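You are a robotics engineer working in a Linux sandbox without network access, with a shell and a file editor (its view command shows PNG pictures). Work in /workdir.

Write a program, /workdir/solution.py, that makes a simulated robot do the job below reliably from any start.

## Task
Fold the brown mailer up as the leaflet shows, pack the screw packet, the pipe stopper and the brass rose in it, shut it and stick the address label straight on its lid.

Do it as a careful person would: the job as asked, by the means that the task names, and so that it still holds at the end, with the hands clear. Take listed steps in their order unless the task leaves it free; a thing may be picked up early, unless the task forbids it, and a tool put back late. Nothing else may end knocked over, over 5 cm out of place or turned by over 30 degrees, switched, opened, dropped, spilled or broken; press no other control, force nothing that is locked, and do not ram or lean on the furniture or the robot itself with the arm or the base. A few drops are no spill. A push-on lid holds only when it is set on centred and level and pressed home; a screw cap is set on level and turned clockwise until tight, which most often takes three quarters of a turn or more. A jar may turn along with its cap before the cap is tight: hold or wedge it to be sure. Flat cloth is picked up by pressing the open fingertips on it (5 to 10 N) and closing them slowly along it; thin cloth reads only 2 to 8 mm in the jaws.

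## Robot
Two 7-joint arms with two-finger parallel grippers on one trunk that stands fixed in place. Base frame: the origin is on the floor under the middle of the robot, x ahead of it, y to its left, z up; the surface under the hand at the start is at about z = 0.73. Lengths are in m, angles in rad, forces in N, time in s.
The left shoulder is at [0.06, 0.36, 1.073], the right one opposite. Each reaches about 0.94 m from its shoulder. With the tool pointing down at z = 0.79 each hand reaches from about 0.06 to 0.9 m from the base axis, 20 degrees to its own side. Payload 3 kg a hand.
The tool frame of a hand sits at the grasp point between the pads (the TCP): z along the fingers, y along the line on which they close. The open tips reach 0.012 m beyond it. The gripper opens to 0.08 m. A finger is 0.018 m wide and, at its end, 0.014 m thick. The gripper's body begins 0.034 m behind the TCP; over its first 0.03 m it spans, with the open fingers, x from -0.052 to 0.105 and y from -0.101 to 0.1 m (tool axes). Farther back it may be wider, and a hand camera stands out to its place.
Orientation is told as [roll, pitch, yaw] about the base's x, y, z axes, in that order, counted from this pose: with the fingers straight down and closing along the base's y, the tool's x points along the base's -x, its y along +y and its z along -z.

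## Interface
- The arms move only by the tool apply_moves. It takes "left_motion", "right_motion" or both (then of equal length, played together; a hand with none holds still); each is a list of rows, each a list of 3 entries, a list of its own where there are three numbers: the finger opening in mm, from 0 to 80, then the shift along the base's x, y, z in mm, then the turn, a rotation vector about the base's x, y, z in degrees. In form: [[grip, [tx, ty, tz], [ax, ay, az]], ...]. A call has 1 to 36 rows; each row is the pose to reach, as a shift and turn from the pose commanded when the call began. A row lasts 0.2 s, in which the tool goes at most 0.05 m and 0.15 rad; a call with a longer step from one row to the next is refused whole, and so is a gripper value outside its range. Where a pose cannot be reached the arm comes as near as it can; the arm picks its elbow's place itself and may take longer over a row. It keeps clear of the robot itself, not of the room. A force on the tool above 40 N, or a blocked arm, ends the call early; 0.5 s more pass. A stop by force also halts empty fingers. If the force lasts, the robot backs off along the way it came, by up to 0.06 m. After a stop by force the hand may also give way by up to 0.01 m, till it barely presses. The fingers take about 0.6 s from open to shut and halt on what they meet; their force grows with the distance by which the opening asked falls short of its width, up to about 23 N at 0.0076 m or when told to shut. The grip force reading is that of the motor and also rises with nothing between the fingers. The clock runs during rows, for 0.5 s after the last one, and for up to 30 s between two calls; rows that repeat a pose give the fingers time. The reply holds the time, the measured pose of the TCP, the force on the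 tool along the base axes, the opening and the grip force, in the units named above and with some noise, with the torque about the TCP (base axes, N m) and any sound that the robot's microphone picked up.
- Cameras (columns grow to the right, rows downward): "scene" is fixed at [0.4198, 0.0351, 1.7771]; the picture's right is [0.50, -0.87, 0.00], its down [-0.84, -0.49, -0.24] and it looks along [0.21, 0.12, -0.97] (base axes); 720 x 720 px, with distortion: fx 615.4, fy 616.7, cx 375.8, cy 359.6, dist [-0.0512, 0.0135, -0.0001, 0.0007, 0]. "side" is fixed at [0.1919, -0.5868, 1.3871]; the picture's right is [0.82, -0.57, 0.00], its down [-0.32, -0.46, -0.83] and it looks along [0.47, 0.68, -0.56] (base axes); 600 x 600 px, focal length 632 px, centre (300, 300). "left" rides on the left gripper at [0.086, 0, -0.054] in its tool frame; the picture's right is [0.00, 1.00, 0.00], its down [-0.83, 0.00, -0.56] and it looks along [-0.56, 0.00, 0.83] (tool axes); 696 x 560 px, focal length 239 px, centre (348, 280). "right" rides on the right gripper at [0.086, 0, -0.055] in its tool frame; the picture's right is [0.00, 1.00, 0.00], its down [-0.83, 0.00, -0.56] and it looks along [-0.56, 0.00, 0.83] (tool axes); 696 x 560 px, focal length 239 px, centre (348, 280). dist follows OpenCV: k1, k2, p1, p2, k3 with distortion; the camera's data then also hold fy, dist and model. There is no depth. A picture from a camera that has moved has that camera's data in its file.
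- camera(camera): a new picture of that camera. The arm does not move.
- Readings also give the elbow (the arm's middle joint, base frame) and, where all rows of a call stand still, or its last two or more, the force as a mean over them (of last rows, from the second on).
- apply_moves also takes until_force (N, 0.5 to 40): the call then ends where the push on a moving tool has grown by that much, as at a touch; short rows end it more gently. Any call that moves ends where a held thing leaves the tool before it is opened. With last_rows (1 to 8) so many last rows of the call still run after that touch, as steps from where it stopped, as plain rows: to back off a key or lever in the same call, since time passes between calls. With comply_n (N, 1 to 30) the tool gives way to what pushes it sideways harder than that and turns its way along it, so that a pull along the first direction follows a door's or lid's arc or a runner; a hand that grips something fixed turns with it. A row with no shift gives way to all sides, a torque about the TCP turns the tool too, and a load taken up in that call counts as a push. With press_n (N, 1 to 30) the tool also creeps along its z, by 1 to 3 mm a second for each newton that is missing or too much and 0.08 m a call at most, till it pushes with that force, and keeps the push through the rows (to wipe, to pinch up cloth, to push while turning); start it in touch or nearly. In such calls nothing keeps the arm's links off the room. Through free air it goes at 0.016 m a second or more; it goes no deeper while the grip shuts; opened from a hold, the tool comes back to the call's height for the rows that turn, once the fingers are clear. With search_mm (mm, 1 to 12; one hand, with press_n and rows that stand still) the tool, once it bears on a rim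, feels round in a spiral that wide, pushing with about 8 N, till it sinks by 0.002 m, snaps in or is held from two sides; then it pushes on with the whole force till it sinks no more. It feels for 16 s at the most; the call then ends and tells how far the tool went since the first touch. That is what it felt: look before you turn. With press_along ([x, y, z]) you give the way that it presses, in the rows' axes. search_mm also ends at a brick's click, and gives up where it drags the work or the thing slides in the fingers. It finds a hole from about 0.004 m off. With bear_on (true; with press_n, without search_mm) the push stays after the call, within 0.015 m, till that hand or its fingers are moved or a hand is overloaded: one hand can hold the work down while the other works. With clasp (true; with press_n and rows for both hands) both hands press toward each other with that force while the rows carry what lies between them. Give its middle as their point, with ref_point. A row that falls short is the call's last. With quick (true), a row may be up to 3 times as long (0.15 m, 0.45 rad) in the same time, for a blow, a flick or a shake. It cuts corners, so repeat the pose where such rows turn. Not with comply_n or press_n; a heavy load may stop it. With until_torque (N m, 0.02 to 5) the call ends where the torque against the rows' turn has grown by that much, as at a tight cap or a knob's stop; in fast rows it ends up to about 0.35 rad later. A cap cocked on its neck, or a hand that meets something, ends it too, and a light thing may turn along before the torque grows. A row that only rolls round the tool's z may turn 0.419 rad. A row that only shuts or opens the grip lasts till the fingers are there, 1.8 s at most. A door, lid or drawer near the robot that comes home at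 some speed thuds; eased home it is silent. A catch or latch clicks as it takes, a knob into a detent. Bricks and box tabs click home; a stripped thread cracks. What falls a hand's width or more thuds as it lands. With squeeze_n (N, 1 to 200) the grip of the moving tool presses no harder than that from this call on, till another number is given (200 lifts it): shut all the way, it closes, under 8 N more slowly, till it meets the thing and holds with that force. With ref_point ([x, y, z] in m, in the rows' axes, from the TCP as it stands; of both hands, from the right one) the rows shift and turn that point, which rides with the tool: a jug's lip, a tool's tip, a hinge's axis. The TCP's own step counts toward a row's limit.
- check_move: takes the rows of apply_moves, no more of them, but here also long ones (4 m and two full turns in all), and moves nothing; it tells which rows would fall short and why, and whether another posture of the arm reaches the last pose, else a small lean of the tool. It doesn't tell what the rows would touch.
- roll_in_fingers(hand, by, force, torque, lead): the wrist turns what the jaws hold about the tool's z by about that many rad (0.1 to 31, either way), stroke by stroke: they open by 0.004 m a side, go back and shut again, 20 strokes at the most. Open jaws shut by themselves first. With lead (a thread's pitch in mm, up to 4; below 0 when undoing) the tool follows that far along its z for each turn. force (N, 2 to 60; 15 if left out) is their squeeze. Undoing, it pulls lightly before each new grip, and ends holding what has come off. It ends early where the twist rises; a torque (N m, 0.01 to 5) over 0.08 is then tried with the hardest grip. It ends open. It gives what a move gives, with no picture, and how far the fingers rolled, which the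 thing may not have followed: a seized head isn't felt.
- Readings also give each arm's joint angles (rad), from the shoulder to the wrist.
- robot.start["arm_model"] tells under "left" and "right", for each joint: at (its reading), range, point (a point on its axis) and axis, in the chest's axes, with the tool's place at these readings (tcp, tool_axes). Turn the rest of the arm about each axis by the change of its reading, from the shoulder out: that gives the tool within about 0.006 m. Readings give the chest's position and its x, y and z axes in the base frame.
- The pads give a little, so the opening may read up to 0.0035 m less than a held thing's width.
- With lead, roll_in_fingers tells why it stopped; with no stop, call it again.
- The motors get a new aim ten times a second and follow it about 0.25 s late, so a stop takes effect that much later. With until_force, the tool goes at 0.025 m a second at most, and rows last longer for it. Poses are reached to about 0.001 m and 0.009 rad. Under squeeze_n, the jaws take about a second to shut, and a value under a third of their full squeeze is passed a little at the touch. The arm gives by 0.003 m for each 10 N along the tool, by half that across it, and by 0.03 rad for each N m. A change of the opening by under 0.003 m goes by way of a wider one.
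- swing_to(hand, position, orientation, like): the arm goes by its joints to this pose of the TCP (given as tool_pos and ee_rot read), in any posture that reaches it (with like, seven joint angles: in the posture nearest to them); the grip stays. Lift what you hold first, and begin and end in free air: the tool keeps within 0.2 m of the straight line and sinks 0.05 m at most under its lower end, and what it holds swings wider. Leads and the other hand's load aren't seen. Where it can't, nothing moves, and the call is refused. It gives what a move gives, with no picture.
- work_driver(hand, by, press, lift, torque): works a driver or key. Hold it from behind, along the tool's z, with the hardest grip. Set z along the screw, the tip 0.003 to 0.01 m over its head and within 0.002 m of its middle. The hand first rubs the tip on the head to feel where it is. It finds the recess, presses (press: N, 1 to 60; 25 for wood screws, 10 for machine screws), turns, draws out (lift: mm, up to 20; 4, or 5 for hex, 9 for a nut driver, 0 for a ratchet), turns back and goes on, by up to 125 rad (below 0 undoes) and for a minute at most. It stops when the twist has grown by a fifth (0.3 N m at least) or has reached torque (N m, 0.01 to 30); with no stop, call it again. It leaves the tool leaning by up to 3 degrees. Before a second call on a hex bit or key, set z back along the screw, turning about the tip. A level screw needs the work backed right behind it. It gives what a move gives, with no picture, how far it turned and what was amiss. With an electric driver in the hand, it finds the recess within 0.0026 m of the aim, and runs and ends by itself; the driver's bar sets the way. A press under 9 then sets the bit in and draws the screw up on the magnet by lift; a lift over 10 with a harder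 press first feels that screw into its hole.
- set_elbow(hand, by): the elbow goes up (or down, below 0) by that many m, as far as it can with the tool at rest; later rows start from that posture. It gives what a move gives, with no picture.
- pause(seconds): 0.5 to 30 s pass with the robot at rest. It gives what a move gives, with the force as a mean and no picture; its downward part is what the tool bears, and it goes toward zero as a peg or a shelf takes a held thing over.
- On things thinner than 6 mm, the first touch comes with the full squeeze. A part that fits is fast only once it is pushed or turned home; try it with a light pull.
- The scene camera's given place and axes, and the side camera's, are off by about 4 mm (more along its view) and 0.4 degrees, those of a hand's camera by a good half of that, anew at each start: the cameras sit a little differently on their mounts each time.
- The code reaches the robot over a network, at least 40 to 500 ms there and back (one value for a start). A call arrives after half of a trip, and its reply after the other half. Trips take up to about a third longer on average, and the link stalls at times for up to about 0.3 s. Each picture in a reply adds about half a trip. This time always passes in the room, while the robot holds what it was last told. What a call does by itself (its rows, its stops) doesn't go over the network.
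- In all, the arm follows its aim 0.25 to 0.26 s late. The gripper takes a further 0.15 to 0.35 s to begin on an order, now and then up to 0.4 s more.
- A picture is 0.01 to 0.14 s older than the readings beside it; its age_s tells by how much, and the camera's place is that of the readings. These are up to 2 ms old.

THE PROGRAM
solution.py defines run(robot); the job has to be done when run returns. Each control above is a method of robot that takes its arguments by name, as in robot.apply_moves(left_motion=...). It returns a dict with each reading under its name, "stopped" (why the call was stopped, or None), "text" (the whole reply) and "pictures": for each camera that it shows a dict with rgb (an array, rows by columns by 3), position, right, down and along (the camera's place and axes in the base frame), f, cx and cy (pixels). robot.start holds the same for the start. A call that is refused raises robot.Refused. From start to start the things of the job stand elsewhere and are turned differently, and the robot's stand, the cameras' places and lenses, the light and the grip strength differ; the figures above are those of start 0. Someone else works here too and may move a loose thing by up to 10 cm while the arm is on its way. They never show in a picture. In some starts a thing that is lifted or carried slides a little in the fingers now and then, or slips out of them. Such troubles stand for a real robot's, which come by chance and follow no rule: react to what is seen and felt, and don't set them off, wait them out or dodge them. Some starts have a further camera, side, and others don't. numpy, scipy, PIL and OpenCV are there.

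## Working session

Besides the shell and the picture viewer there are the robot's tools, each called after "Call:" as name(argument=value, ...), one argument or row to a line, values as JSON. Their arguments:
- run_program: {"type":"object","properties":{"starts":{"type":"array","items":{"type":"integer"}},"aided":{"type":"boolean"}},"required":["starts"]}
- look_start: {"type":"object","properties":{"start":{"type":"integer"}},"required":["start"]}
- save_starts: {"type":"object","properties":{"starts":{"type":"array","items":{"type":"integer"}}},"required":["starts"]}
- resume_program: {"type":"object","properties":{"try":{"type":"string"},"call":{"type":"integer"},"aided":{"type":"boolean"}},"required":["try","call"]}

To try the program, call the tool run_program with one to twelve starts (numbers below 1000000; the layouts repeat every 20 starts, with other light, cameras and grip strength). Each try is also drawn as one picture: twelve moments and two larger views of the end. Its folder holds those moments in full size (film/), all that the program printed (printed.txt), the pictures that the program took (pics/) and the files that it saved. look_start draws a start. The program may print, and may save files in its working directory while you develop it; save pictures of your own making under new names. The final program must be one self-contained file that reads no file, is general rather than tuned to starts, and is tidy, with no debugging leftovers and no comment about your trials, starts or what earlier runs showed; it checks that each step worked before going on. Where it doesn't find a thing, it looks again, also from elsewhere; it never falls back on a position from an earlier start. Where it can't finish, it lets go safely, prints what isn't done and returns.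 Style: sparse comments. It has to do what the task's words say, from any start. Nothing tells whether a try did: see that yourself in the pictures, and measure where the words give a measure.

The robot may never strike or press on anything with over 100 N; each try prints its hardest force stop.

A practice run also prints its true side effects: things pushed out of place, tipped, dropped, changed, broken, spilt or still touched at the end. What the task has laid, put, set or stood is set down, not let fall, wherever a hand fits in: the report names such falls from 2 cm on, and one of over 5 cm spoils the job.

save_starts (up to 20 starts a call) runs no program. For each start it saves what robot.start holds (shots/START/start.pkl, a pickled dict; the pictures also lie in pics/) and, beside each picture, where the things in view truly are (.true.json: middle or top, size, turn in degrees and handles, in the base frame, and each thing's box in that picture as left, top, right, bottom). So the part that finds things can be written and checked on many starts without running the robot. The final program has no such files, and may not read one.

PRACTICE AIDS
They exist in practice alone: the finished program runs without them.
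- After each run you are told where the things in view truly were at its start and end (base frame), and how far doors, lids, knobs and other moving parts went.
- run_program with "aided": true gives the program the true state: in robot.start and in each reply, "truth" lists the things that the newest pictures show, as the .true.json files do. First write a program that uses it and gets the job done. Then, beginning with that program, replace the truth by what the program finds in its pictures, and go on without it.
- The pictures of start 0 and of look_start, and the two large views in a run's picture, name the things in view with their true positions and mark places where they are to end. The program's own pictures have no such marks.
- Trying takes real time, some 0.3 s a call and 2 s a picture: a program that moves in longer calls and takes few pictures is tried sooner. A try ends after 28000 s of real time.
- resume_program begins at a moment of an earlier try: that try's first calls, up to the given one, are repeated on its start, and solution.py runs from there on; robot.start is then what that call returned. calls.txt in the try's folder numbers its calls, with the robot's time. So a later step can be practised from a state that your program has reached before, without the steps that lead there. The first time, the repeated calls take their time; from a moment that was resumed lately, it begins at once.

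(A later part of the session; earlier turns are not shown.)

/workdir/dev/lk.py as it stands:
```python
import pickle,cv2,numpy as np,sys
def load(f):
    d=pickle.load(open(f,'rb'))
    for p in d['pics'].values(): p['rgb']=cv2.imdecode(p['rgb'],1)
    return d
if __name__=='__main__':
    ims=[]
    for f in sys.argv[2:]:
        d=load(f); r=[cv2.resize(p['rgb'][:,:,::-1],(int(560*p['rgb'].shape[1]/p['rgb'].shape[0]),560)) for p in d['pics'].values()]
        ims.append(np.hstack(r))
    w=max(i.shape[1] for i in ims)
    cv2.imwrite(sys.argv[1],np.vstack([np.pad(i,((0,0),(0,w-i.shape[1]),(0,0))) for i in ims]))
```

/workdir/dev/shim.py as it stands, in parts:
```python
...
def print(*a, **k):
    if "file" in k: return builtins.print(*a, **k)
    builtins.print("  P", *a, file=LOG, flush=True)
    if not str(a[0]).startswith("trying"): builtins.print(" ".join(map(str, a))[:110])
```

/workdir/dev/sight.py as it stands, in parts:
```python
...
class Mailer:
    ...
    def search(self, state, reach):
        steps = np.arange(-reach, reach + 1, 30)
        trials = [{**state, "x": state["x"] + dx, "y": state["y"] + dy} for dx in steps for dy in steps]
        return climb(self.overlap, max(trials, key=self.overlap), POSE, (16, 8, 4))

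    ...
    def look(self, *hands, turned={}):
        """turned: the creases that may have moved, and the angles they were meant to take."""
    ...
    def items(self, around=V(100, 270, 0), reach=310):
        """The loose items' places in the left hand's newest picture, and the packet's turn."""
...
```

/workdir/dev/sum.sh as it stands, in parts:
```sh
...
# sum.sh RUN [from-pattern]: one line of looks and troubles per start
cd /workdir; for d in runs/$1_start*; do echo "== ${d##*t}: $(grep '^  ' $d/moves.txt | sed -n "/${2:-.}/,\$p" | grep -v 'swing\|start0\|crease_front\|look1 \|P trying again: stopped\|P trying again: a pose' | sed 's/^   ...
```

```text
truly, at the end (base frame, m): brown mailer middle [0.509, -0.03, 0.743], turned -89.0 degrees; screw packet middle [0.538, -0.029, 0.753], turned -91.0 degrees; brown mailer inside top [0.513, -0.03, 0.745], turned -89.0 degrees; pipe stopper middle [0.497, -0.003, 0.753], turned 56.0 degrees; brass rose middle [0.496, -0.062, 0.753], turned 51.0 degrees; address label middle [0.507, -0.053, 0.802], turned -91.0 degrees; brown mailer right wall top middle [0.51, -0.115, 0.803], turned to 89.9 degrees (shut 90.0, open 0.0); brown mailer left wall top middle [0.508, 0.055, 0.803], turned to 89.6 degrees (shut 90.0, open 0.0); brown mailer right outer wall middle [0.51, -0.118, 0.773], turned to 89.5 degrees (shut 90.0, open 0.0); brown mailer right back ear middle [0.539, -0.115, 0.771], turned to 89.4 degrees (shut 90.0, open 0.0); brown mailer right lid wing middle [0.512, -0.106, 0.779], turned to 92.3 degrees (shut 90.0, open 0.0); brown mailer left outer wall middle [0.508, 0.059, 0.773], turned to 89.5 degrees (shut 90.0, open 0.0); brown mailer right inner wall middle [0.51, -0.111, 0.774], turned to 89.4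 degrees (shut 90.0, open 0.0); brown mailer left back ear middle [0.537, 0.056, 0.771], turned to 89.4 degrees (shut 90.0, open 0.0); brown mailer right front ear middle [0.478, -0.115, 0.774], turned to 89.4 degrees (shut 90.0, open 0.0); brown mailer left inner wall middle [0.508, 0.052, 0.774], turned to 89.7 degrees (shut 90.0, open 0.0)
truly, parts that move: brown mailer right lid wing turns from 90 (shut) to 0 (open) degrees: 0 at the start, 0 to 172 on the way, 92.3 at the end; brown mailer right back ear turns from 90 (shut) to 0 (open) degrees: 0 at the start, -25.6 to 150.2 on the way, 89.4 at the end; brown mailer right wall top turns from 90 (shut) to 0 (open) degrees: -0 at the start, -0.9 to 98.8 on the way, 89.9 at the end; brown mailer right inner wall turns from 90 (shut) to 0 (open) degrees: -0 at the start, -0 to 100.3 on the way, 89.4 at the end; brown mailer lid turns from 90 (shut) to 0 (open) degrees: -0 at the start, -1.2 to 91.6 on the way, 91.6 at the end; brown mailer right outer wall turns from 90 (shut) to 0 (open) degrees: 0 at the start, -0.1 to 90.4 on the way, 89.5 at the end; brown mailer tuck flap turns from 90 (shut) to 0 (open) degrees: -0 at the start, -0 to 111.7 on the way, 87.8 at the end; brown mailer back wall turns from 90 (shut) to 0 (open) degrees: -0 at the start, -0.1 to 147.1 on the way, 91 at the end
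done

start 127: the program ran to its end; ended at 825 s after 326 calls; force stops 0; side effects: none; picture: runs/090_start127/film.png
truly, at the start (base frame, m): brown mailer middle [0.488, -0.04, 0.743], turned -90.0 degrees; screw packet middle [0.705, 0.31, 0.75], turned 72.0 degrees; brown mailer inside top [0.492, -0.04, 0.745], turned -90.0 degrees; pipe stopper middle [0.501, 0.304, 0.75], turned 102.0 degrees; brass rose middle [0.595, 0.252, 0.75], turned -63.0 degrees; address label middle [0.543, -0.34, 0.817], turned -90.0 degrees; brown mailer right back ear middle [0.568, -0.147, 0.743], turned to 0.0 degrees (shut 90.0, open 0.0); brown mailer right outer wall middle [0.488, -0.158, 0.743], turned to 0.0 degrees (shut 90.0, open 0.0); brown mailer back wall middle [0.569, -0.04, 0.743], turned to -0.0 degrees (shut 90.0, open 0.0); brown mailer right wall top middle [0.488, -0.191, 0.743], turned to -0.0 degrees (shut 90.0, open 0.0); teal job board middle [0.563, -0.04, 0.736], turned -90.0 degrees; brown mailer right front ear middle [0.408, -0.147, 0.743], turned to -0.0 degrees (shut 90.0, open 0.0); brown mailer right inner wall middle [0.488, -0.223, 0.743], turned to -0.0 degrees (shut 90.0, open 0.0); brown mailer right lid wing middle [0.649, -0.138, 0.743], turned to 0.0 degrees (shut 90.0, open 0.0); brown mailer front wall middle [0.407, -0.04, 0.743], turned to 0.0 degrees (shut 90.0, open 0.0); brown mailer lid middle [0.648, -0.04, 0.743], turned to -0.0 degrees (shut 90.0, open 0.0)
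truly, at the end (base frame, m): brown mailer middle [0.502, -0.026, 0.743], turned -88.0 degrees; screw packet middle [0.53, -0.026, 0.753], turned 92.0 degrees; brown mailer inside top [0.506, -0.026, 0.745], turned -88.0 degrees; pipe stopper middle [0.487, -0.002, 0.753], turned 153.0 degrees; brass rose middle [0.491, -0.058, 0.753], turned -10.0 degrees; address label middle [0.502, -0.048, 0.802], turned -89.0 degrees; brown mailer right wall top middle [0.506, -0.111, 0.803], turned to 88.4 degrees (shut 90.0, open 0.0); brown mailer left wall top middle [0.499, 0.059, 0.803], turned to 87.8 degrees (shut 90.0, open 0.0); brown mailer right outer wall middle [0.506, -0.115, 0.773], turned to 89.5 degrees (shut 90.0, open 0.0); brown mailer right back ear middle [0.534, -0.11, 0.771], turned to 89.4 degrees (shut 90.0, open 0.0); brown mailer right lid wing middle [0.507, -0.103, 0.779], turned to 89.2 degrees (shut 90.0, open 0.0); brown mailer left outer wall middle [0.499, 0.062, 0.773], turned to 89.5 degrees (shut 90.0, open 0.0); brown mailer right inner wall middle [0.505, -0.108, 0.774], turned to 90.9 degrees (shut 90.0, open 0.0); brown mailer left back ear middle [0.528, 0.06, 0.771], turned to 89.4 degrees (shut 90.0, open 0.0); brown mailer left lid wing middle [0.501, 0.05, 0.779], turned to 91.3 degrees (shut 90.0, open 0.0); brown mailer left inner wall middle [0.499, 0.055, 0.774], turned to 91.5 degrees (shut 90.0, open 0.0)
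truly, parts that move: brown mailer right back ear turns from 90 (shut) to 0 (open) degrees: 0 at the start, -25.4 to 147.7 on the way, 89.4 at the end; brown mailer right outer wall turns from 90 (shut) to 0 (open) degrees: 0 at the start, -0.2 to 90.4 on the way, 89.5 at the end; brown mailer back wall turns from 90 (shut) to 0 (open) degrees: -0 at the start, -0.1 to 147 on the way, 90.8 at the end; brown mailer right wall top turns from 90 (shut) to 0 (open) degrees: -0 at the start, -0.9 to 103.6 on the way, 88.4 at the end; brown mailer right front ear turns from 90 (shut) to 0 (open) degrees: -0 at the start, -23 to 154.7 on the way, 89.4 at the end; brown mailer right inner wall turns from 90 (shut) to 0 (open) degrees: -0 at the start, -0 to 110.2 on the way, 90.9 at the end; brown mailer right lid wing turns from 90 (shut) to 0 (open) degrees: 0 at the start, 0 to 172 on the way, 89.2 at the end; brown mailer front wall turns from 90 (shut) to 0 (open) degrees: 0 at the start, 0 to 146.4 on the way, 83.5 at the end
done

start 129: the program ran to its end; ended at 939 s after 341 calls; force stops 0; side effects: none; picture: runs/090_start129/film.png
truly, at the start (base frame, m): brown mailer middle [0.538, -0.04, 0.743], turned -90.0 degrees; screw packet middle [0.719, 0.276, 0.75], turned -99.0 degrees; brown mailer inside top [0.542, -0.04, 0.745], turned -90.0 degrees; pipe stopper middle [0.598, 0.325, 0.75], turned -112.0 degrees; brass rose middle [0.5, 0.285, 0.75], turned 38.0 degrees; address label middle [0.593, -0.34, 0.817], turned -90.0 degrees; brown mailer right outer wall middle [0.538, -0.158, 0.743], turned to 0.0 degrees (shut 90.0, open 0.0); brown mailer right wall top middle [0.538, -0.191, 0.743], turned to -0.0 degrees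 (shut 90.0, open 0.0); brown mailer right inner wall middle [0.538, -0.223, 0.743], turned to -0.0 degrees (shut 90.0, open 0.0); brown mailer right back ear middle [0.618, -0.147, 0.743], turned to 0.0 degrees (shut 90.0, open 0.0); brown mailer left inner wall middle [0.538, 0.143, 0.743], turned to -0.0 degrees (shut 90.0, open 0.0); brown mailer right front ear middle [0.458, -0.147, 0.743], turned to -0.0 degrees (shut 90.0, open 0.0); label feeder middle [0.654, -0.34, 0.779], turned -90.0 degrees; brown mailer left wall top middle [0.538, 0.111, 0.743], turned to -0.0 degrees (shut 90.0, open 0.0); brown mailer back wall middle [0.619, -0.04, 0.743], turned to -0.0 degrees (shut 90.0, open 0.0); brown mailer right lid wing middle [0.699, -0.138, 0.743], turned to 0.0 degrees (shut 90.0, open 0.0)
truly, at the end (base frame, m): brown mailer middle [0.531, -0.03, 0.743], turned -90.0 degrees; screw packet middle [0.56, -0.032, 0.753], turned 89.0 degrees; brown mailer inside top [0.535, -0.03, 0.745], turned -90.0 degrees; pipe stopper middle [0.519, -0.003, 0.753], turned -63.0 degrees; brass rose middle [0.515, -0.055, 0.753], turned 87.0 degrees; address label middle [0.53, -0.051, 0.802], turned -90.0 degrees; brown mailer right wall top middle [0.531, -0.115, 0.803], turned to 89.9 degrees (shut 90.0, open 0.0); brown mailer left wall top middle [0.531, 0.055, 0.803], turned to 90.2 degrees (shut 90.0, open 0.0); brown mailer right outer wall middle [0.531, -0.119, 0.773], turned to 89.5 degrees (shut 90.0, open 0.0); brown mailer right back ear middle [0.559, -0.115, 0.771], turned to 89.5 degrees (shut 90.0, open 0.0); brown mailer left outer wall middle [0.531, 0.058, 0.773], turned to 89.5 degrees (shut 90.0, open 0.0); brown mailer right lid wing middle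 [0.532, -0.107, 0.779], turned to 89.6 degrees (shut 90.0, open 0.0); brown mailer right inner wall middle [0.531, -0.111, 0.774], turned to 89.4 degrees (shut 90.0, open 0.0); brown mailer left back ear middle [0.559, 0.055, 0.771], turned to 89.5 degrees (shut 90.0, open 0.0); brown mailer left lid wing middle [0.532, 0.047, 0.779], turned to 89.7 degrees (shut 90.0, open 0.0); brown mailer left inner wall middle [0.531, 0.051, 0.774], turned to 89.1 degrees (shut 90.0, open 0.0)
truly, parts that move: brown mailer right outer wall turns from 90 (shut) to 0 (open) degrees: 0 at the start, -1.1 to 90.4 on the way, 89.5 at the end; brown mailer right wall top turns from 90 (shut) to 0 (open) degrees: -0 at the start, -0.9 to 107.6 on the way, 89.9 at the end; brown mailer right inner wall turns from 90 (shut) to 0 (open) degrees: -0 at the start, -0.1 to 109.6 on the way, 89.4 at the end; brown mailer right back ear turns from 90 (shut) to 0 (open) degrees: 0 at the start, -14.5 to 150.8 on the way, 89.5 at the end; brown mailer left inner wall turns from 90 (shut) to 0 (open) degrees: -0 at the start, -8.6 to 101 on the way, 89.1 at the end; brown mailer right front ear turns from 90 (shut) to 0 (open) degrees: -0 at the start, -27.8 to 156.9 on the way, 89.4 at the end; brown mailer left wall top turns from 90 (shut) to 0 (open) degrees: -0 at the start, -0.7 to 108 on the way, 90.2 at the end; brown mailer back wall turns from 90 (shut) to 0 (open) degrees: -0 at the start, -0.1 to 143.1 on the way, 91.2 at the end
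done

start 130: the program ran to its end; ended at 913 s after 365 calls; force stops 1, the hardest at 48 N; side effects: none; picture: runs/090_start130/film.png
truly, at the start (base frame, m): brown mailer middle [0.488, 0.01, 0.743], turned -90.0 degrees; screw packet middle [0.753, 0.315, 0.75], turned -5.0 degrees; brown mailer inside top [0.492, 0.01, 0.745], turned -90.0 degrees; pipe stopper middle [0.421, 0.323, 0.75], turned -71.0 degrees; brass rose middle [0.544, 0.34, 0.75], turned 174.0 degrees; address label middle [0.543, -0.29, 0.817], turned -90.0 degrees; brown mailer right lid wing middle [0.649, -0.088, 0.743], turned to 0.0 degrees (shut 90.0, open 0.0); brown mailer right back ear middle [0.568, -0.097, 0.743], turned to 0.0 degrees (shut 90.0, open 0.0); label feeder middle [0.604, -0.29, 0.779], turned -90.0 degrees; brown mailer left inner wall middle [0.488, 0.193, 0.743], turned to -0.0 degrees (shut 90.0, open 0.0); brown mailer lid middle [0.648, 0.01, 0.743], turned to -0.0 degrees (shut 90.0, open 0.0); brown mailer right wall top middle [0.488, -0.141, 0.743], turned to -0.0 degrees (shut 90.0, open 0.0); brown mailer right outer wall middle [0.488, -0.108, 0.743], turned to 0.0 degrees (shut 90.0, open 0.0); brown mailer left wall top middle [0.488, 0.161, 0.743], turned to -0.0 degrees (shut 90.0, open 0.0); brown mailer back wall middle [0.569, 0.01, 0.743], turned to -0.0 degrees (shut 90.0, open 0.0); brown mailer right inner wall middle [0.488, -0.173, 0.743], turned to -0.0 degrees (shut 90.0, open 0.0)
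truly, at the end (base frame, m): brown mailer middle [0.511, 0.02, 0.743], turned -89.0 degrees; screw packet middle [0.54, 0.021, 0.753], turned 92.0 degrees; brown mailer inside top [0.515, 0.02, 0.745], turned -89.0 degrees; pipe stopper middle [0.499, 0.046, 0.753], turned -20.0 degrees; brass rose middle [0.499, -0.01, 0.753], turned -135.0 degrees; address label middle [0.51, -0.001, 0.802], turned -88.0 degrees; brown mailer right wall top middle [0.513, -0.065, 0.803], turned to 88.8 degrees (shut 90.0, open 0.0); brown mailer left wall top middle [0.509, 0.105, 0.803], turned to 86.4 degrees (shut 90.0, open 0.0); brown mailer right outer wall middle [0.513, -0.068, 0.773], turned to 89.5 degrees (shut 90.0, open 0.0); brown mailer right lid wing middle [0.514, -0.057, 0.779], turned to 89.3 degrees (shut 90.0, open 0.0); brown mailer right back ear middle [0.542, -0.064, 0.771], turned to 89.4 degrees (shut 90.0, open 0.0); brown mailer right inner wall middle [0.513, -0.061, 0.774], turned to 90.5 degrees (shut 90.0, open 0.0); brown mailer left outer wall middle [0.509, 0.109, 0.773], turned to 89.5 degrees (shut 90.0, open 0.0); brown mailer right front ear middle [0.481, -0.066, 0.774], turned to 89.4 degrees (shut 90.0, open 0.0); brown mailer left back ear middle [0.538, 0.106, 0.771], turned to 89.4 degrees (shut 90.0, open 0.0); brown mailer left lid wing middle [0.511, 0.098, 0.779], turned to 89.4 degrees (shut 90.0, open 0.0)
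truly, parts that move: brown mailer right lid wing turns from 90 (shut) to 0 (open) degrees: 0 at the start, 0 to 169.1 on the way, 89.3 at the end; brown mailer right back ear turns from 90 (shut) to 0 (open) degrees: 0 at the start, -25.3 to 146.2 on the way, 89.4 at the end; brown mailer left inner wall turns from 90 (shut) to 0 (open) degrees: -0 at the start, -2.8 to 131.8 on the way, 92.9 at the end; brown mailer lid turns from 90 (shut) to 0 (open) degrees: -0 at the start, -0.9 to 91.8 on the way, 91.8 at the end; brown mailer right wall top turns from 90 (shut) to 0 (open) degrees: -0 at the start, -0.9 to 103.1 on the way, 88.8 at the end; brown mailer right outer wall turns from 90 (shut) to 0 (open) degrees: 0 at the start, -1.9 to 90.4 on the way, 89.5 at the end; brown mailer left wall top turns from 90 (shut) to 0 (open) degrees: -0 at the start, -0.8 to 90.6 on the way, 86.4 at the end; brown mailer back wall turns from 90 (shut) to 0 (open) degrees: -0 at the start, -0.1 to 147 on the way, 90.9 at the end
done

start 133: the program ran to its end; ended at 801 s after 345 calls; force stops 3, the hardest at 47 N; side effects: none; picture: runs/090_start133/film.png
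truly, at the start (base frame, m): brown mailer middle [0.488, 0.031, 0.743], turned -90.0 degrees; screw packet middle [0.611, 0.22, 0.75], turned 19.0 degrees; brown mailer inside top [0.492, 0.031, 0.745], turned -90.0 degrees; pipe stopper middle [0.652, 0.309, 0.75], turned 41.0 degrees; brass rose middle [0.508, 0.372, 0.75], turned 41.0 degrees; address label middle [0.542, -0.27, 0.817], turned -90.0 degrees; brown mailer left inner wall middle [0.488, 0.213, 0.743], turned to -0.0 degrees (shut 90.0, open 0.0); brown mailer left wall top middle [0.488, 0.181, 0.743], turned to -0.0 degrees (shut 90.0, open 0.0); brown mailer right inner wall middle [0.487, -0.152, 0.743], turned to -0.0 degrees (shut 90.0, open 0.0); brown mailer right wall top middle [0.487, -0.12, 0.743], turned to -0.0 degrees (shut 90.0, open 0.0); brown mailer right outer wall middle [0.488, -0.087, 0.743], turned to 0.0 degrees (shut 90.0, open 0.0); label feeder middle [0.603, -0.27, 0.779], turned -90.0 degrees; brown mailer left outer wall middle [0.488, 0.149, 0.743], turned to 0.0 degrees (shut 90.0, open 0.0); brown mailer right back ear middle [0.567, -0.077, 0.743], turned to 0.0 degrees (shut 90.0, open 0.0); brown mailer left back ear middle [0.568, 0.138, 0.743], turned to 0.0 degrees (shut 90.0, open 0.0); brown mailer right front ear middle [0.408, -0.077, 0.743], turned to -0.0 degrees (shut 90.0, open 0.0)
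truly, at the end (base frame, m): brown mailer middle [0.489, 0.006, 0.743], turned -93.0 degrees; screw packet middle [0.612, 0.221, 0.75], turned 19.0 degrees; brown mailer inside top [0.493, 0.006, 0.745], turned -93.0 degrees; pipe stopper middle [0.653, 0.309, 0.75], turned 41.0 degrees; brass rose middle [0.508, 0.372, 0.75], turned 41.0 degrees; address label middle [0.543, -0.269, 0.817], turned -90.0 degrees; brown mailer left lid wing middle [0.559, 0.102, 0.852], turned to 0.1 degrees (shut 90.0, open 0.0); brown mailer left wall top middle [0.493, 0.091, 0.803], turned to 83.2 degrees (shut 90.0, open 0.0); brown mailer left outer wall middle [0.493, 0.095, 0.773], turned to 89.5 degrees (shut 90.0, open 0.0); brown mailer left back ear middle [0.525, 0.09, 0.774], turned to 89.4 degrees (shut 90.0, open 0.0); brown mailer left inner wall middle [0.493, 0.088, 0.775], turned to 96.1 degrees (shut 90.0, open 0.0); brown mailer right lid wing middle [0.55, -0.095, 0.852], turned to 0.9 degrees (shut 90.0, open 0.0); brown mailer left front ear middle [0.46, 0.093, 0.774], turned to 89.6 degrees (shut 90.0, open 0.0); brown mailer right inner wall middle [0.484, -0.115, 0.814], turned to 96.0 degrees (shut 90.0, open 0.0); brown mailer tuck flap middle [0.554, 0.003, 0.926], turned to 23.0 degrees (shut 90.0, open 0.0); brown mailer lid middle [0.554, 0.003, 0.852], turned to -1.0 degrees (shut 90.0, open 0.0)
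truly, parts that move: brown mailer left inner wall turns from 90 (shut) to 0 (open) degrees: -0 at the start, -10.3 to 109.8 on the way, 96.1 at the end; brown mailer left wall top turns from 90 (shut) to 0 (open) degrees: -0 at the start, -0.8 to 104.6 on the way, 83.2 at the end; brown mailer right inner wall turns from 90 (shut) to 0 (open) degrees: -0 at the start, -2.9 to 160 on the way, 96 at the end; brown mailer right wall top turns from 90 (shut) to 0 (open) degrees: -0 at the start, -50.7 to 34.4 on the way, -22 at the end; brown mailer right outer wall turns from 90 (shut) to 0 (open) degrees: 0 at the start, -0.2 to 90.4 on the way, 46.1 at the end; brown mailer left outer wall turns from 90 (shut) to 0 (open) degrees: 0 at the start, -0.4 to 90.4 on the way, 89.5 at the end; brown mailer right back ear turns from 90 (shut) to 0 (open) degrees: 0 at the start, -22.7 to 150 on the way, 85.2 at the end; brown mailer left back ear turns from 90 (shut) to 0 (open) degrees: 0 at the start, -22.7 to 150 on the way, 89.4 at the end
stopped (it did not work); not done: roll in the right side; pack the brass rose; pack the pipe stopper; pack

start 136: the program ran to its end; ended at 945 s after 344 calls; force stops 0; side effects: none; picture: runs/090_start136/film.png
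truly, at the start (base frame, m): brown mailer middle [0.538, -0.14, 0.743], turned -90.0 degrees; screw packet middle [0.502, 0.103, 0.75], turned -89.0 degrees; brown mailer inside top [0.542, -0.14, 0.745], turned -90.0 degrees; pipe stopper middle [0.673, 0.056, 0.75], turned -159.0 degrees; brass rose middle [0.782, 0.025, 0.75], turned -54.0 degrees; address label middle [0.593, -0.44, 0.817], turned -90.0 degrees; label feeder middle [0.654, -0.44, 0.779], turned -90.0 degrees; brown mailer left inner wall middle [0.538, 0.043, 0.743], turned to -0.0 degrees (shut 90.0, open 0.0); brown mailer right inner wall middle [0.538, -0.323, 0.743], turned to -0.0 degrees (shut 90.0, open 0.0); brown mailer right wall top middle [0.538, -0.291, 0.743], turned to -0.0 degrees (shut 90.0, open 0.0); brown mailer left wall top middle [0.538, 0.011, 0.743], turned to -0.0 degrees (shut 90.0, open 0.0); brown mailer right outer wall middle [0.538, -0.258, 0.743], turned to 0.0 degrees (shut 90.0, open 0.0); brown mailer left back ear middle [0.618, -0.032, 0.743], turned to 0.0 degrees (shut 90.0, open 0.0); brown mailer right front ear middle [0.459, -0.247, 0.743], turned to -0.0 degrees (shut 90.0, open 0.0); brown mailer right back ear middle [0.618, -0.247, 0.743], turned to 0.0 degrees (shut 90.0, open 0.0); brown mailer left outer wall middle [0.538, -0.022, 0.743], turned to 0.0 degrees (shut 90.0, open 0.0)
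truly, at the end (base frame, m): brown mailer middle [0.557, -0.132, 0.743], turned -88.0 degrees; screw packet middle [0.585, -0.131, 0.753], turned -88.0 degrees; brown mailer inside top [0.561, -0.132, 0.745], turned -88.0 degrees; pipe stopper middle [0.544, -0.106, 0.753], turned -67.0 degrees; brass rose middle [0.543, -0.167, 0.753], turned -32.0 degrees; address label middle [0.555, -0.152, 0.802], turned -89.0 degrees; brown mailer right wall top middle [0.56, -0.217, 0.803], turned to 89.3 degrees (shut 90.0, open 0.0); brown mailer left wall top middle [0.554, -0.046, 0.803], turned to 90.3 degrees (shut 90.0, open 0.0); brown mailer right outer wall middle [0.56, -0.22, 0.773], turned to 89.5 degrees (shut 90.0, open 0.0); brown mailer right back ear middle [0.588, -0.216, 0.771], turned to 89.5 degrees (shut 90.0, open 0.0); brown mailer right lid wing middle [0.561, -0.209, 0.779], turned to 90.2 degrees (shut 90.0, open 0.0); brown mailer right inner wall middle [0.56, -0.213, 0.774], turned to 90.0 degrees (shut 90.0, open 0.0); brown mailer right front ear middle [0.528, -0.218, 0.774], turned to 89.4 degrees (shut 90.0, open 0.0); brown mailer left outer wall middle [0.554, -0.043, 0.773], turned to 89.5 degrees (shut 90.0, open 0.0); brown mailer left back ear middle [0.583, -0.046, 0.771], turned to 89.5 degrees (shut 90.0, open 0.0); brown mailer left lid wing middle [0.556, -0.054, 0.779], turned to 89.3 degrees (shut 90.0, open 0.0)
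truly, parts that move: brown mailer left inner wall turns from 90 (shut) to 0 (open) degrees: -0 at the start, -7.2 to 109.1 on the way, 89 at the end; brown mailer right inner wall turns from 90 (shut) to 0 (open) degrees: -0 at the start, -0.7 to 109.1 on the way, 90 at the end; brown mailer right wall top turns from 90 (shut) to 0 (open) degrees: -0 at the start, -1 to 109.7 on the way, 89.3 at the end; brown mailer left wall top turns from 90 (shut) to 0 (open) degrees: -0 at the start, -0.7 to 110.4 on the way, 90.3 at the end; brown mailer right outer wall turns from 90 (shut) to 0 (open) degrees: 0 at the start, -0.3 to 90.4 on the way, 89.5 at the end; brown mailer left back ear turns from 90 (shut) to 0 (open) degrees: 0 at the start, -24.3 to 147.4 on the way, 89.5 at the end; brown mailer right front ear turns from 90 (shut) to 0 (open) degrees: -0 at the start, -23.1 to 156.4 on the way, 89.4 at the end; brown mailer right back ear turns from 90 (shut) to 0 (open) degrees: 0 at the start, -24.3 to 152.3 on the way, 89.5 at the end
done

start 138: the program ran to its end; ended at 935 s after 342 calls; force stops 1, the hardest at 46 N; side effects: none; picture: runs/090_start138/film.png
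truly, at the start (base frame, m): brown mailer middle [0.488, -0.04, 0.743], turned -90.0 degrees; screw packet middle [0.604, 0.254, 0.75], turned 134.0 degrees; brown mailer inside top [0.492, -0.04, 0.745], turned -90.0 degrees; pipe stopper middle [0.733, 0.292, 0.75], turned -91.0 degrees; brass rose middle [0.451, 0.238, 0.75], turned 162.0 degrees; address label middle [0.543, -0.34, 0.817], turned -90.0 degrees; brown mailer right back ear middle [0.568, -0.147, 0.743], turned to 0.0 degrees (shut 90.0, open 0.0); brown mailer right wall top middle [0.488, -0.191, 0.743], turned to -0.0 degrees (shut 90.0, open 0.0); brown mailer right outer wall middle [0.488, -0.158, 0.743], turned to 0.0 degrees (shut 90.0, open 0.0); brown mailer right inner wall middle [0.488, -0.223, 0.743], turned to -0.0 degrees (shut 90.0, open 0.0); brown mailer right lid wing middle [0.649, -0.138, 0.743], turned to 0.0 degrees (shut 90.0, open 0.0); label feeder middle [0.604, -0.34, 0.779], turned -90.0 degrees; brown mailer back wall middle [0.569, -0.04, 0.743], turned to -0.0 degrees (shut 90.0, open 0.0); teal job board middle [0.563, -0.04, 0.736], turned -90.0 degrees; brown mailer right front ear middle [0.408, -0.147, 0.743], turned to -0.0 degrees (shut 90.0, open 0.0); brown mailer lid middle [0.648, -0.04, 0.743], turned to -0.0 degrees (shut 90.0, open 0.0)
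truly, at the end (base frame, m): brown mailer middle [0.513, -0.026, 0.743], turned -89.0 degrees; screw packet middle [0.542, -0.026, 0.753], turned -88.0 degrees; brown mailer inside top [0.517, -0.026, 0.745], turned -89.0 degrees; pipe stopper middle [0.499, 0.0, 0.753], turned -41.0 degrees; brass rose middle [0.496, -0.048, 0.753], turned -158.0 degrees; address label middle [0.511, -0.047, 0.802], turned -89.0 degrees; brown mailer right wall top middle [0.515, -0.111, 0.803], turned to 87.5 degrees (shut 90.0, open 0.0); brown mailer left wall top middle [0.511, 0.059, 0.803], turned to 86.6 degrees (shut 90.0, open 0.0); brown mailer right outer wall middle [0.515, -0.114, 0.773], turned to 89.5 degrees (shut 90.0, open 0.0); brown mailer right back ear middle [0.544, -0.11, 0.771], turned to 89.4 degrees (shut 90.0, open 0.0); brown mailer right lid wing middle [0.516, -0.103, 0.779], turned to 90.7 degrees (shut 90.0, open 0.0); brown mailer right inner wall middle [0.515, -0.107, 0.774], turned to 91.8 degrees (shut 90.0, open 0.0); brown mailer left outer wall middle [0.511, 0.063, 0.773], turned to 89.5 degrees (shut 90.0, open 0.0); brown mailer right front ear middle [0.483, -0.112, 0.774], turned to 89.4 degrees (shut 90.0, open 0.0); brown mailer left back ear middle [0.54, 0.06, 0.771], turned to 89.4 degrees (shut 90.0, open 0.0); brown mailer left lid wing middle [0.513, 0.051, 0.779], turned to 90.3 degrees (shut 90.0, open 0.0)
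truly, parts that move: brown mailer right back ear turns from 90 (shut) to 0 (open) degrees: 0 at the start, -23.8 to 149.4 on the way, 89.4 at the end; brown mailer right wall top turns from 90 (shut) to 0 (open) degrees: -0 at the start, -0.8 to 97.9 on the way, 87.5 at the end; brown mailer right outer wall turns from 90 (shut) to 0 (open) degrees: 0 at the start, -0.9 to 90.3 on the way, 89.5 at the end; brown mailer right inner wall turns from 90 (shut) to 0 (open) degrees: -0 at the start, -0 to 110 on the way, 91.8 at the end; brown mailer right lid wing turns from 90 (shut) to 0 (open) degrees: 0 at the start, 0 to 170.5 on the way, 90.7 at the end; brown mailer back wall turns from 90 (shut) to 0 (open) degrees: -0 at the start, -0.1 to 146.5 on the way, 90.7 at the end; brown mailer right front ear turns from 90 (shut) to 0 (open) degrees: -0 at the start, -25.1 to 155.1 on the way, 89.4 at the end; brown mailer lid turns from 90 (shut) to 0 (open) degrees: -0 at the start, -0.8 to 92 on the way, 92 at the end
done
```

```bash
cd /workdir; for d in runs/090_*; do echo "== ${d##*t}"; grep '^  !' $d/moves.txt | sed 's/: the force on the tool passed its limit at//; s/(the readings.*measured one//; s/; the commanded pose is now the measured one//' | cut -c1-150; grep -v '^ \|:[0-9a-z]* t[0-9]' $d/moves.txt | uniq -c | awk '$1>1' | tr '\n' ' '; done; awk '/^lock_side right/{c++} c>=1' runs/090_start133/moves.txt | grep -v '^back_out\|^park\|pinch_front\|P trying\|:bear' | sed -E 's/ \|l \[[^]]*\] d\[[^]]*\]/ l/; s/ e1\.[0-9]* q[-0-9.,]*//' | cut -c1-130 | head -60
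```

```text
== 121
  ! lift_outer:883 stopped in row 8 (right hand) 40 N  [[-9, 151, 31]]
      2 lock_side left == 124
== 125
== 126
      2 pack screw packet == 127
== 129
== 130
  ! shut:1135 stopped in row 22 (right hand) 48 N  [[14, -8, 157]]
      2 shut == 131
  ! shut:1135 stopped in row 22 (right hand) 45 N  [[19, -8, 157]]
      2 shut == 133
  ! lock_side:953 stopped in row 12 (left hand) 47 N  [[-20, -106, 104]]
  ! lock_side:953 stopped in row 10 (left hand) 45 N  [[-21, -82, 79]]
  ! lock_side:953 stopped in row 12 (left hand) 46 N  [[-20, -109, 107]]
      3 lock_side right == 135
== 136
      2 pack screw packet == 138
  ! shut:1135 stopped in row 22 (right hand) 46 N  [[15, -8, 155]]
      2 shut lock_side right
  look14 lock_side right t474 c1
crease_inner:872 t477 c1 l F[1,-1,11] w2 |R [-21.2,-231.3,34.8] d[-1,1,0] F[-1,0,1] w0
pry:655 t480 c1 l F[-1,3,11] w2 |R [-21.4,-226.1,2.0] d[-1,0,0] F[-1,0,0] w0
seat:650 t481 c1 l F[1,0,10] w2 |R [-21.3,-226.1,2.0] d[-1,0,-1] F[0,0,0] w0
seat:650 t482 c1 l F[-1,4,13] w2 |R [-20.8,-225.3,1.1] d[-1,-1,0] F[1,0,0] w0
pry:657 t484 c1 l F[-1,2,12] w2 |R [-21.0,-223.7,1.0] d[0,0,0] F[1,-3,-1] w0
pry:661 t487 c1 l F[0,4,11] w2 |R [-20.9,-210.3,38.6] d[0,1,0] F[0,-6,1] w0
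stand_up:669 t489 c1 l F[1,2,11] w2 |R [-22.7,-226.5,3.4] d[1,-1,-1] F[0,0,0] w0
stand_up:671 t494 c1 l F[0,3,9] w2 |R [-22.2,-205.0,48.7] d[0,1,0] F[1,-4,1] w0
crease_inner:875 t498 c1 l F[0,2,11] w2 |R [-10.3,-134.9,38.7] d[0,-1,0] F[-1,-1,0] w0
crease_inner:877 t506 c1 l F[-1,2,10] w2 |R [-10.2,-170.4,101.4] d[0,0,-1] F[0,-1,1] w76
  look15 lock_side right t506 c1 riw74
lift_outer:883 t511 c1 l F[-1,2,11] w2 |R [-8.1,-153.4,30.6] d[0,0,-1] F[0,1,0] w2
lift_outer:886 t517 c1 l F[-1,2,11] w2 |R [-8.3,-94.0,94.0] d[0,0,1] F[2,-1,-3] w2
lift_outer:887 t520 c1 l F[0,1,11] w2 |R [-8.7,-135.1,75.6] d[1,1,0] F[0,-1,0] w62
lift_outer:888 t522 c1 l F[-1,-1,9] w2 |R [-8.8,-190.2,125.2] d[-1,0,0] F[0,1,-1] w76
roll_in:901 t523 c1 l F[1,-2,11] w2 |R [-18.9,-210.0,70.9] d[1,-1,0] F[0,1,0] w62
roll_in:902 t527 c1 l F[0,0,10] w2 |R [-14.8,-112.4,58.2] d[1,-1,-1] F[0,-1,2] w62
roll_in:903 t530 c1 l F[0,-1,10] w2 |R [-10.2,-63.0,57.4] d[0,-1,0] F[0,0,0] w62
roll_in:904 t533 c1 l F[1,1,7] w2 |R [-10.8,-71.0,26.4] d[1,1,1] F[0,-4,-2] w34
roll_in:905 t535 c1 l F[0,8,10] w2 |R [-9.1,-84.0,21.6] d[-1,2,2] F[0,-8,0] w38
lock_side:943 t539 c1 l F[-1,5,11] w2 |R [-10.9,-86.2,21.4] d[-1,1,3] F[1,-4,0] w38
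lock_side:944 t540 c1 l F[3,2,10] w3 |R [-6.9,-85.9,20.2] d[2,0,2] F[-6,-4,0] w38
press_ridge:910 t542 c1 l F[3,2,10] w3 |R [-7.1,-86.3,20.1] d[0,0,0] F[-3,-4,4] w38
press_ridge:914 t543 c1 l F[3,3,9] w3 |R [-7.3,-86.7,20.3] d[0,1,-1] F[-4,-5,6] w38
press_ridge:914 t544 c1 l F[3,2,10] w3 |R [-7.3,-86.7,20.3] d[0,1,-2] F[-4,-5,6] w38
press_ridge:914 t546 c1 l F[4,3,9] w3 |R [-7.4,-87.0,20.2] d[1,1,-2] F[-3,-5,9] w38
press_ridge:915 t547 c1 l F[4,3,9] w3 |R [-7.5,-87.0,20.1] d[1,1,-2] F[-4,-6,7] w38
press_ridge:914 t549 c1 l F[5,4,8] w3 |R [-7.3,-87.6,19.7] d[0,2,-6] F[-7,-11,18] w38
press_ridge:914 t551 c1 l F[4,5,9] w3 |R [-7.3,-88.5,18.6] d[0,3,-9] F[-9,-15,24] w37
press_ridge:914 t552 c1 l F[4,5,9] w3 |R [-7.1,-89.0,17.7] d[0,3,-10] F[-9,-16,28] w37
press_ridge:914 t554 c1 l F[4,5,10] w3 |R [-7.2,-87.7,17.4] d[0,2,-11] F[-7,-14,28] w37
press_ridge:914 t555 c1 l F[4,5,10] w3 |R [-6.7,-86.8,17.6] d[0,1,-12] F[-8,-14,32] w37
press_ridge:915 t557 c1 l F[5,5,10] w3 |R [-6.9,-86.2,17.3] d[0,0,-12] F[-7,-12,31] w37
press_ridge:910 t558 c1 l F[3,6,10] w3 |R [-7.4,-86.4,18.4] d[0,0,-1] F[0,-3,6] w37
press_ridge:914 t560 c1 l F[3,6,10] w3 |R [-7.5,-86.4,18.4] d[1,0,-2] F[-1,-3,6] w37
press_ridge:914 t561 c1 l F[5,5,9] w3 |R [-7.6,-86.4,18.5] d[1,0,-2] F[-1,-4,5] w37
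press_ridge:914 t562 c1 l F[4,6,10] w3 |R [-7.7,-86.5,18.2] d[1,0,-3] F[-4,-6,10] w37
press_ridge:915 t564 c1 l F[4,6,10] w3 |R [-7.6,-86.5,18.2] d[1,0,-3] F[-3,-6,10] w37
press_ridge:914 t566 c1 l F[3,6,9] w3 |R [-7.6,-86.7,17.5] d[1,1,-6] F[-4,-9,16] w37
press_ridge:914 t568 c1 l F[5,5,9] w3 |R [-7.4,-86.2,17.2] d[0,0,-10] F[-7,-9,25] w37
press_ridge:914 t569 c1 l F[4,5,9] w3 |R [-7.1,-85.5,17.2] d[0,-1,-12] F[-9,-11,31] w37
press_ridge:915 t571 c1 l F[4,6,9] w3 |R [-7.0,-85.3,17.2] d[0,-1,-12] F[-7,-9,30] w37
press_ridge:910 t572 c1 l F[3,5,10] w3 |R [-7.2,-84.5,18.8] d[0,-1,-2] F[-2,-3,3] w37
press_ridge:914 t574 c1 l F[3,5,11] w3 |R [-7.3,-85.5,18.3] d[0,0,-2] F[-3,-4,7] w37
press_ridge:915 t576 c1 l F[4,6,10] w3 |R [-7.4,-85.6,18.2] d[0,0,-2] F[-3,-6,8] w37
press_ridge:914 t578 c1 l F[3,6,10] w3 |R [-7.4,-86.2,17.4] d[0,1,-6] F[-4,-7,14] w37
press_ridge:914 t579 c1 l F[4,6,10] w3 |R [-7.4,-84.9,17.3] d[0,0,-9] F[-5,-9,24] w37
press_ridge:914 t581 c1 l F[5,6,9] w3 |R [-7.3,-84.4,17.2] d[0,-1,-12] F[-5,-9,29] w37
press_ridge:914 t582 c1 l F[3,5,9] w3 |R [-7.2,-84.3,17.2] d[0,-1,-13] F[-8,-9,30] w37
press_ridge:914 t584 c1 l F[4,6,9] w3 |R [-7.1,-84.1,17.2] d[0,-1,-13] F[-6,-7,31] w37
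press_ridge:915 t585 c1 l F[4,5,10] w3 |R [-7.0,-84.1,17.1] d[0,-1,-13] F[-5,-7,30] w37
  ! lock_side:953 stopped in row 12 (left hand): the force on the tool passed its limit at 47 N (the readings are from after the s
lock_side:953 t588 c1 l F[-2,5,0] w3 |R [-20.3,-106.4,104.4] d[0,1,0] F[0,-5,1] w37 stopped in row 12 (left hand): the force on th
  look16 lock_side right t602 c1 fw82 bw84 rfe86!79 row40 riw74 d[0,-45,-2]
lock_side right
  look17 lock_side right t619 c1
roll_in:901 t622 c1 l F[1,-1,15] w3 |R [-19.2,-212.1,67.0] d[1,1,3] F[1,1,0] w62
roll_in:902 t626 c1 l F[0,0,16] w3 |R [-13.7,-113.5,56.3] d[0,0,1] F[0,-1,0] w62
```

```bash
cd /workdir; python3 dev/lk.py pics/a133.png runs/090_start133/look16.pkl; python3 - <<'E'
import pickle,glob
for f in sorted(glob.glob('/workdir/runs/090_start133/look1[4-9].pkl')):
    T=pickle.load(open(f,'rb'))['truth']; print(f[-6:-4],{n[13:]:round(t['now']) for n,t in T.items() if 'now' in t and 'left' not in n})
E
for r in 089 090; do for d in runs/${r}_*; do echo -n "${d##*t} "; grep '^roll_in' $d/moves.txt | sed -E 's/.*\|([LR]) \[[^,]*,([^,]*),([^]]*)\] d[^F]*F\[[^,]*,([^]]*)\] w([0-9]*).*/\1 \4 w\5/' | awk '{if (NR%5>=2||NR%5==0) printf "%s%s ", $2, ($3=="w62"?"":$3); if (NR%5==0) printf "| "}'; echo; done; done
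```

```text
14 {'front wall': 89, 'back wall': 89, 'right lid wing': 1, 'lid': 0}
15 {'front wall': 87, 'right inner wall': 56, 'right lid wing': 1, 'right wall top': 17, 'back wall': 89}
16 {'right lid wing': 1, 'right inner wall': 96, 'right wall top': -23, 'right back ear': 85, 'right outer wall': 45, 'right front ear': 79, 'tuck flap': 23, 'lid': -1}
17 {'front wall': 86, 'right inner wall': 96, 'right wall top': -23, 'back wall': 83, 'right lid wing': 1}
18 {'right lid wing': 1, 'right inner wall': 96, 'right wall top': -20, 'right outer wall': 49, 'right back ear': 85, 'right front ear': 88}
19 {'front wall': 88, 'right inner wall': 96, 'right wall top': -20, 'back wall': 87, 'right lid wing': 1}
100 1,1 0,1 -2,2w43 -4,1w20 | 0,0 -2,1w63 1,1w43 2,0w20 | 
101 1,3 0,0 1,0w43 -1,2w19 | -1,0 2,3 
102 0,2w63 1,1w63 0,0w43 -4,-1w19 | 0,1 -4,1 0,2w43 5,0w21 | 
103 0,0 1,1w63 -1,2w43 -6,0w22 | -1,1 -3,1 0,1w43 4,1w21 | 
106 
108 1,0 1,2 -1,1w44 0,3w22 | -1,0 0,0 -1,0w41 3,2w19 | 
111 
112 0,0w61 3,0 0,4w43 1,3w20 | 0,2 0,0 1,1w44 5,2w21 | 
114 1,1 1,0 3,5w43 2,3w21 | -1,2 -4,0w63 0,2w42 4,2w21 | 
115 1,1 1,0 0,0w43 0,1w21 | 0,0 2,1 0,0w44 0,1w19 | 0,0 0,0 -1,0 1,2w43 | 
117 0,2 0,1 1,1w43 -4,0w19 | -1,0 -3,1w63 -1,2w41 -1,0w20 | 
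119 0,0 3,2 -2,1w43 -4,0w21 | -2,1 -3,0 1,1w42 1,-1w21 | 
121 0,1 -1,1 -2,1w43 -5,0w21 | 0,2w63 -1,1 1,0w43 3,0w19 | 
124 -1,1 0,0 2,-1w40 -4,-1w19 | 0,2 -3,2 0,0w46 1,1w19 | 
125 1,1 1,1w63 -2,1w43 -4,2w22 | 0,2 -1,0 1,1w43 1,3w21 | 
126 1,1 1,0 -1,1w43 -3,0w20 | -1,1 -2,0 1,2w44 1,3w21 | 
127 1,1 0,2 -2,2w43 -2,1w20 | 0,1 -1,1 1,1w42 2,0w21 | 
129 1,2 -1,0 0,2w43 -9,0w21 | -1,0 -1,0w63 1,0w43 3,0w22 | 
130 0,1 1,0 0,2w43 -3,-1w20 | -1,1 -1,0w63 1,0w43 2,3w20 | 
131 0,2 1,1 1,0w43 -4,-1w19 | 0,3 -3,1 -1,0w43 2,-2w20 | 
133 1,1 2,1 0,1w43 -5,2w21 | -1,2 0,0 -4,-2w34 -8,0w38 | -1,0 -7,5w64 3,19w54 16,20w54 | 0,1 -2,2w63 -7,7w45 -12,2w38 | 
135 1,2 0,1 0,1w43 -3,0w20 | 0,3w63 0,2w63 0,2w43 2,1w20 | 
136 0,1 1,0 0,1w43 -2,2w22 | 0,2 -3,1 2,1w44 -1,2w21 | 
138 1,2 1,1 1,1w43 -3,-1w19 | -1,1 0,1 1,1w43 2,1w21 | 
```

View /workdir/pics/a133.png

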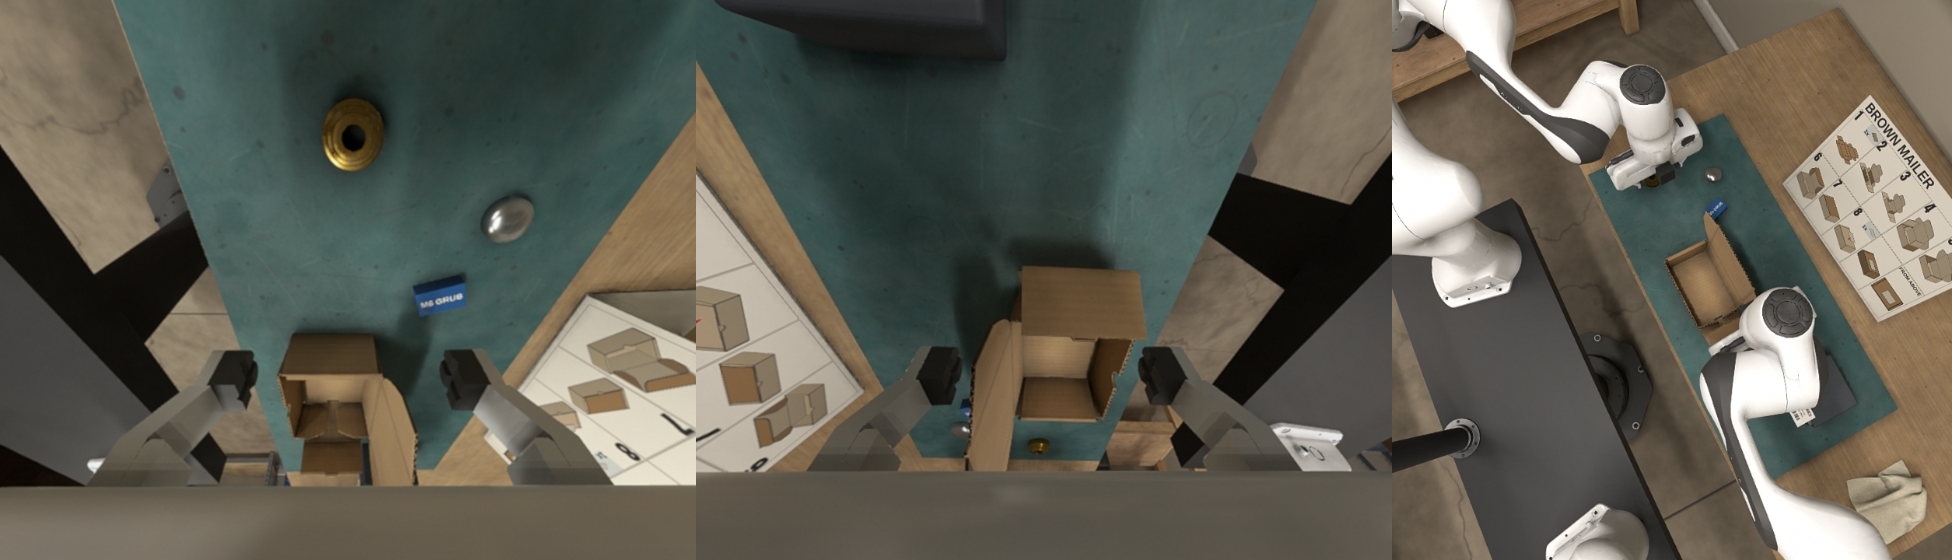

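```bash
cd /workdir; cat > dev/t_shut.py <<'E'
import pickle,glob,sys,re,numpy as np
for run in sorted(sum([glob.glob(f'/workdir/runs/{r}_*') for r in sys.argv[1:]],[])):
    txt=open(run+'/moves.txt').read()
    if '\nshut\n' not in txt: continue
    k=int(re.findall(r'  look(\d+) ',txt.split('\nshut\n')[0])[-1])
    d=pickle.load(open(f'{run}/look{k:02d}.pkl','rb')); T=d['truth']; a=d['after']
    g=lambda n:T.get('brown mailer '+n,{}).get('now',np.nan)
    m=T['brown mailer']; w=[(T[n]['centre'][0]*1000-a['x']) for n in T if 'wing' in n]
    part=txt.split('\nshut\n')[1]
    rows=[re.search(r'\|R (\[.*?\]) d\[.*?\] F(\[.*?\])',l).groups() for l in part.split('\n') if l.startswith('shut:') and '|R' in l]
    print(run[-3:],'FAIL' if '  ! shut' in part else 'ok  ',f"lid {a['lid']:.1f}/{g('lid'):.1f} bw {a['back wall']:.1f}/{g('back wall'):.1f} tuck {a['tuck flap']:.0f}/{g('tuck flap'):.0f} ex {a['x']-m['centre'][0]*1000:.1f} used {a['lid']+1.6*(a['back wall']-90):.1f} wing u {np.mean(w):.1f}",rows[1][1])
E
python3 dev/t_shut.py 089 090
```

```text
100 FAIL lid 1.1/nan bw 89.3/nan tuck 36/nan ex -0.5 used -0.1 wing u 30.5 [-1,0,2]
102 ok   lid 2.4/nan bw 87.9/nan tuck 32/nan ex -4.2 used -1.0 wing u 32.7 [0,-1,1]
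103 ok   lid 1.4/nan bw 90.6/nan tuck 30/nan ex -0.5 used 2.2 wing u 27.5 [0,-1,2]
108 ok   lid -1.5/nan bw 90.3/nan tuck 25/nan ex -0.5 used -1.0 wing u 30.5 [-1,1,2]
112 ok   lid 1.0/nan bw 89.9/nan tuck 30/nan ex -1.4 used 0.8 wing u 29.4 [-1,1,2]
114 ok   lid 4.2/nan bw 87.5/nan tuck 33/nan ex -1.5 used 0.1 wing u 30.0 [-1,0,2]
115 ok   lid -1.8/nan bw 90.6/nan tuck 37/nan ex -1.4 used -0.9 wing u 30.4 [-1,-1,2]
117 ok   lid 3.6/nan bw 88.5/nan tuck 30/nan ex -1.3 used 1.2 wing u 29.3 [0,-1,2]
119 ok   lid 0.4/nan bw 90.0/nan tuck 56/nan ex -0.3 used 0.4 wing u 29.8 [0,-3,2]
121 ok   lid 1.3/nan bw 90.2/nan tuck 17/nan ex -0.2 used 1.6 wing u 28.2 [0,-1,2]
124 ok   lid 0.7/nan bw 90.1/nan tuck 30/nan ex -1.2 used 0.9 wing u 29.7 [-2,0,2]
125 ok   lid -0.1/nan bw 90.2/nan tuck 14/nan ex -0.8 used 0.3 wing u 29.8 [-1,1,2]
126 ok   lid -0.1/nan bw 90.7/nan tuck 31/nan ex 0.6 used 0.9 wing u 28.4 [-1,0,2]
127 ok   lid 0.9/nan bw 90.0/nan tuck 26/nan ex -0.8 used 0.9 wing u 29.8 [-1,0,2]
129 ok   lid 1.3/nan bw 89.2/nan tuck 38/nan ex 0.7 used 0.1 wing u 29.3 [-1,1,2]
130 FAIL lid 1.1/nan bw 90.1/nan tuck 28/nan ex 0.1 used 1.3 wing u 27.9 [0,-1,2]
131 FAIL lid 1.2/nan bw 90.3/nan tuck 32/nan ex -0.1 used 1.7 wing u 27.6 [-1,-1,2]
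135 ok   lid 0.7/nan bw 90.3/nan tuck -1/nan ex 0.7 used 1.2 wing u 28.3 [0,0,2]
136 ok   lid 2.8/nan bw 88.3/nan tuck 18/nan ex -0.4 used 0.0 wing u 29.4 [-1,0,2]
138 FAIL lid -0.6/nan bw 90.2/nan tuck 30/nan ex 0.1 used -0.3 wing u 28.9 [0,1,2]
```

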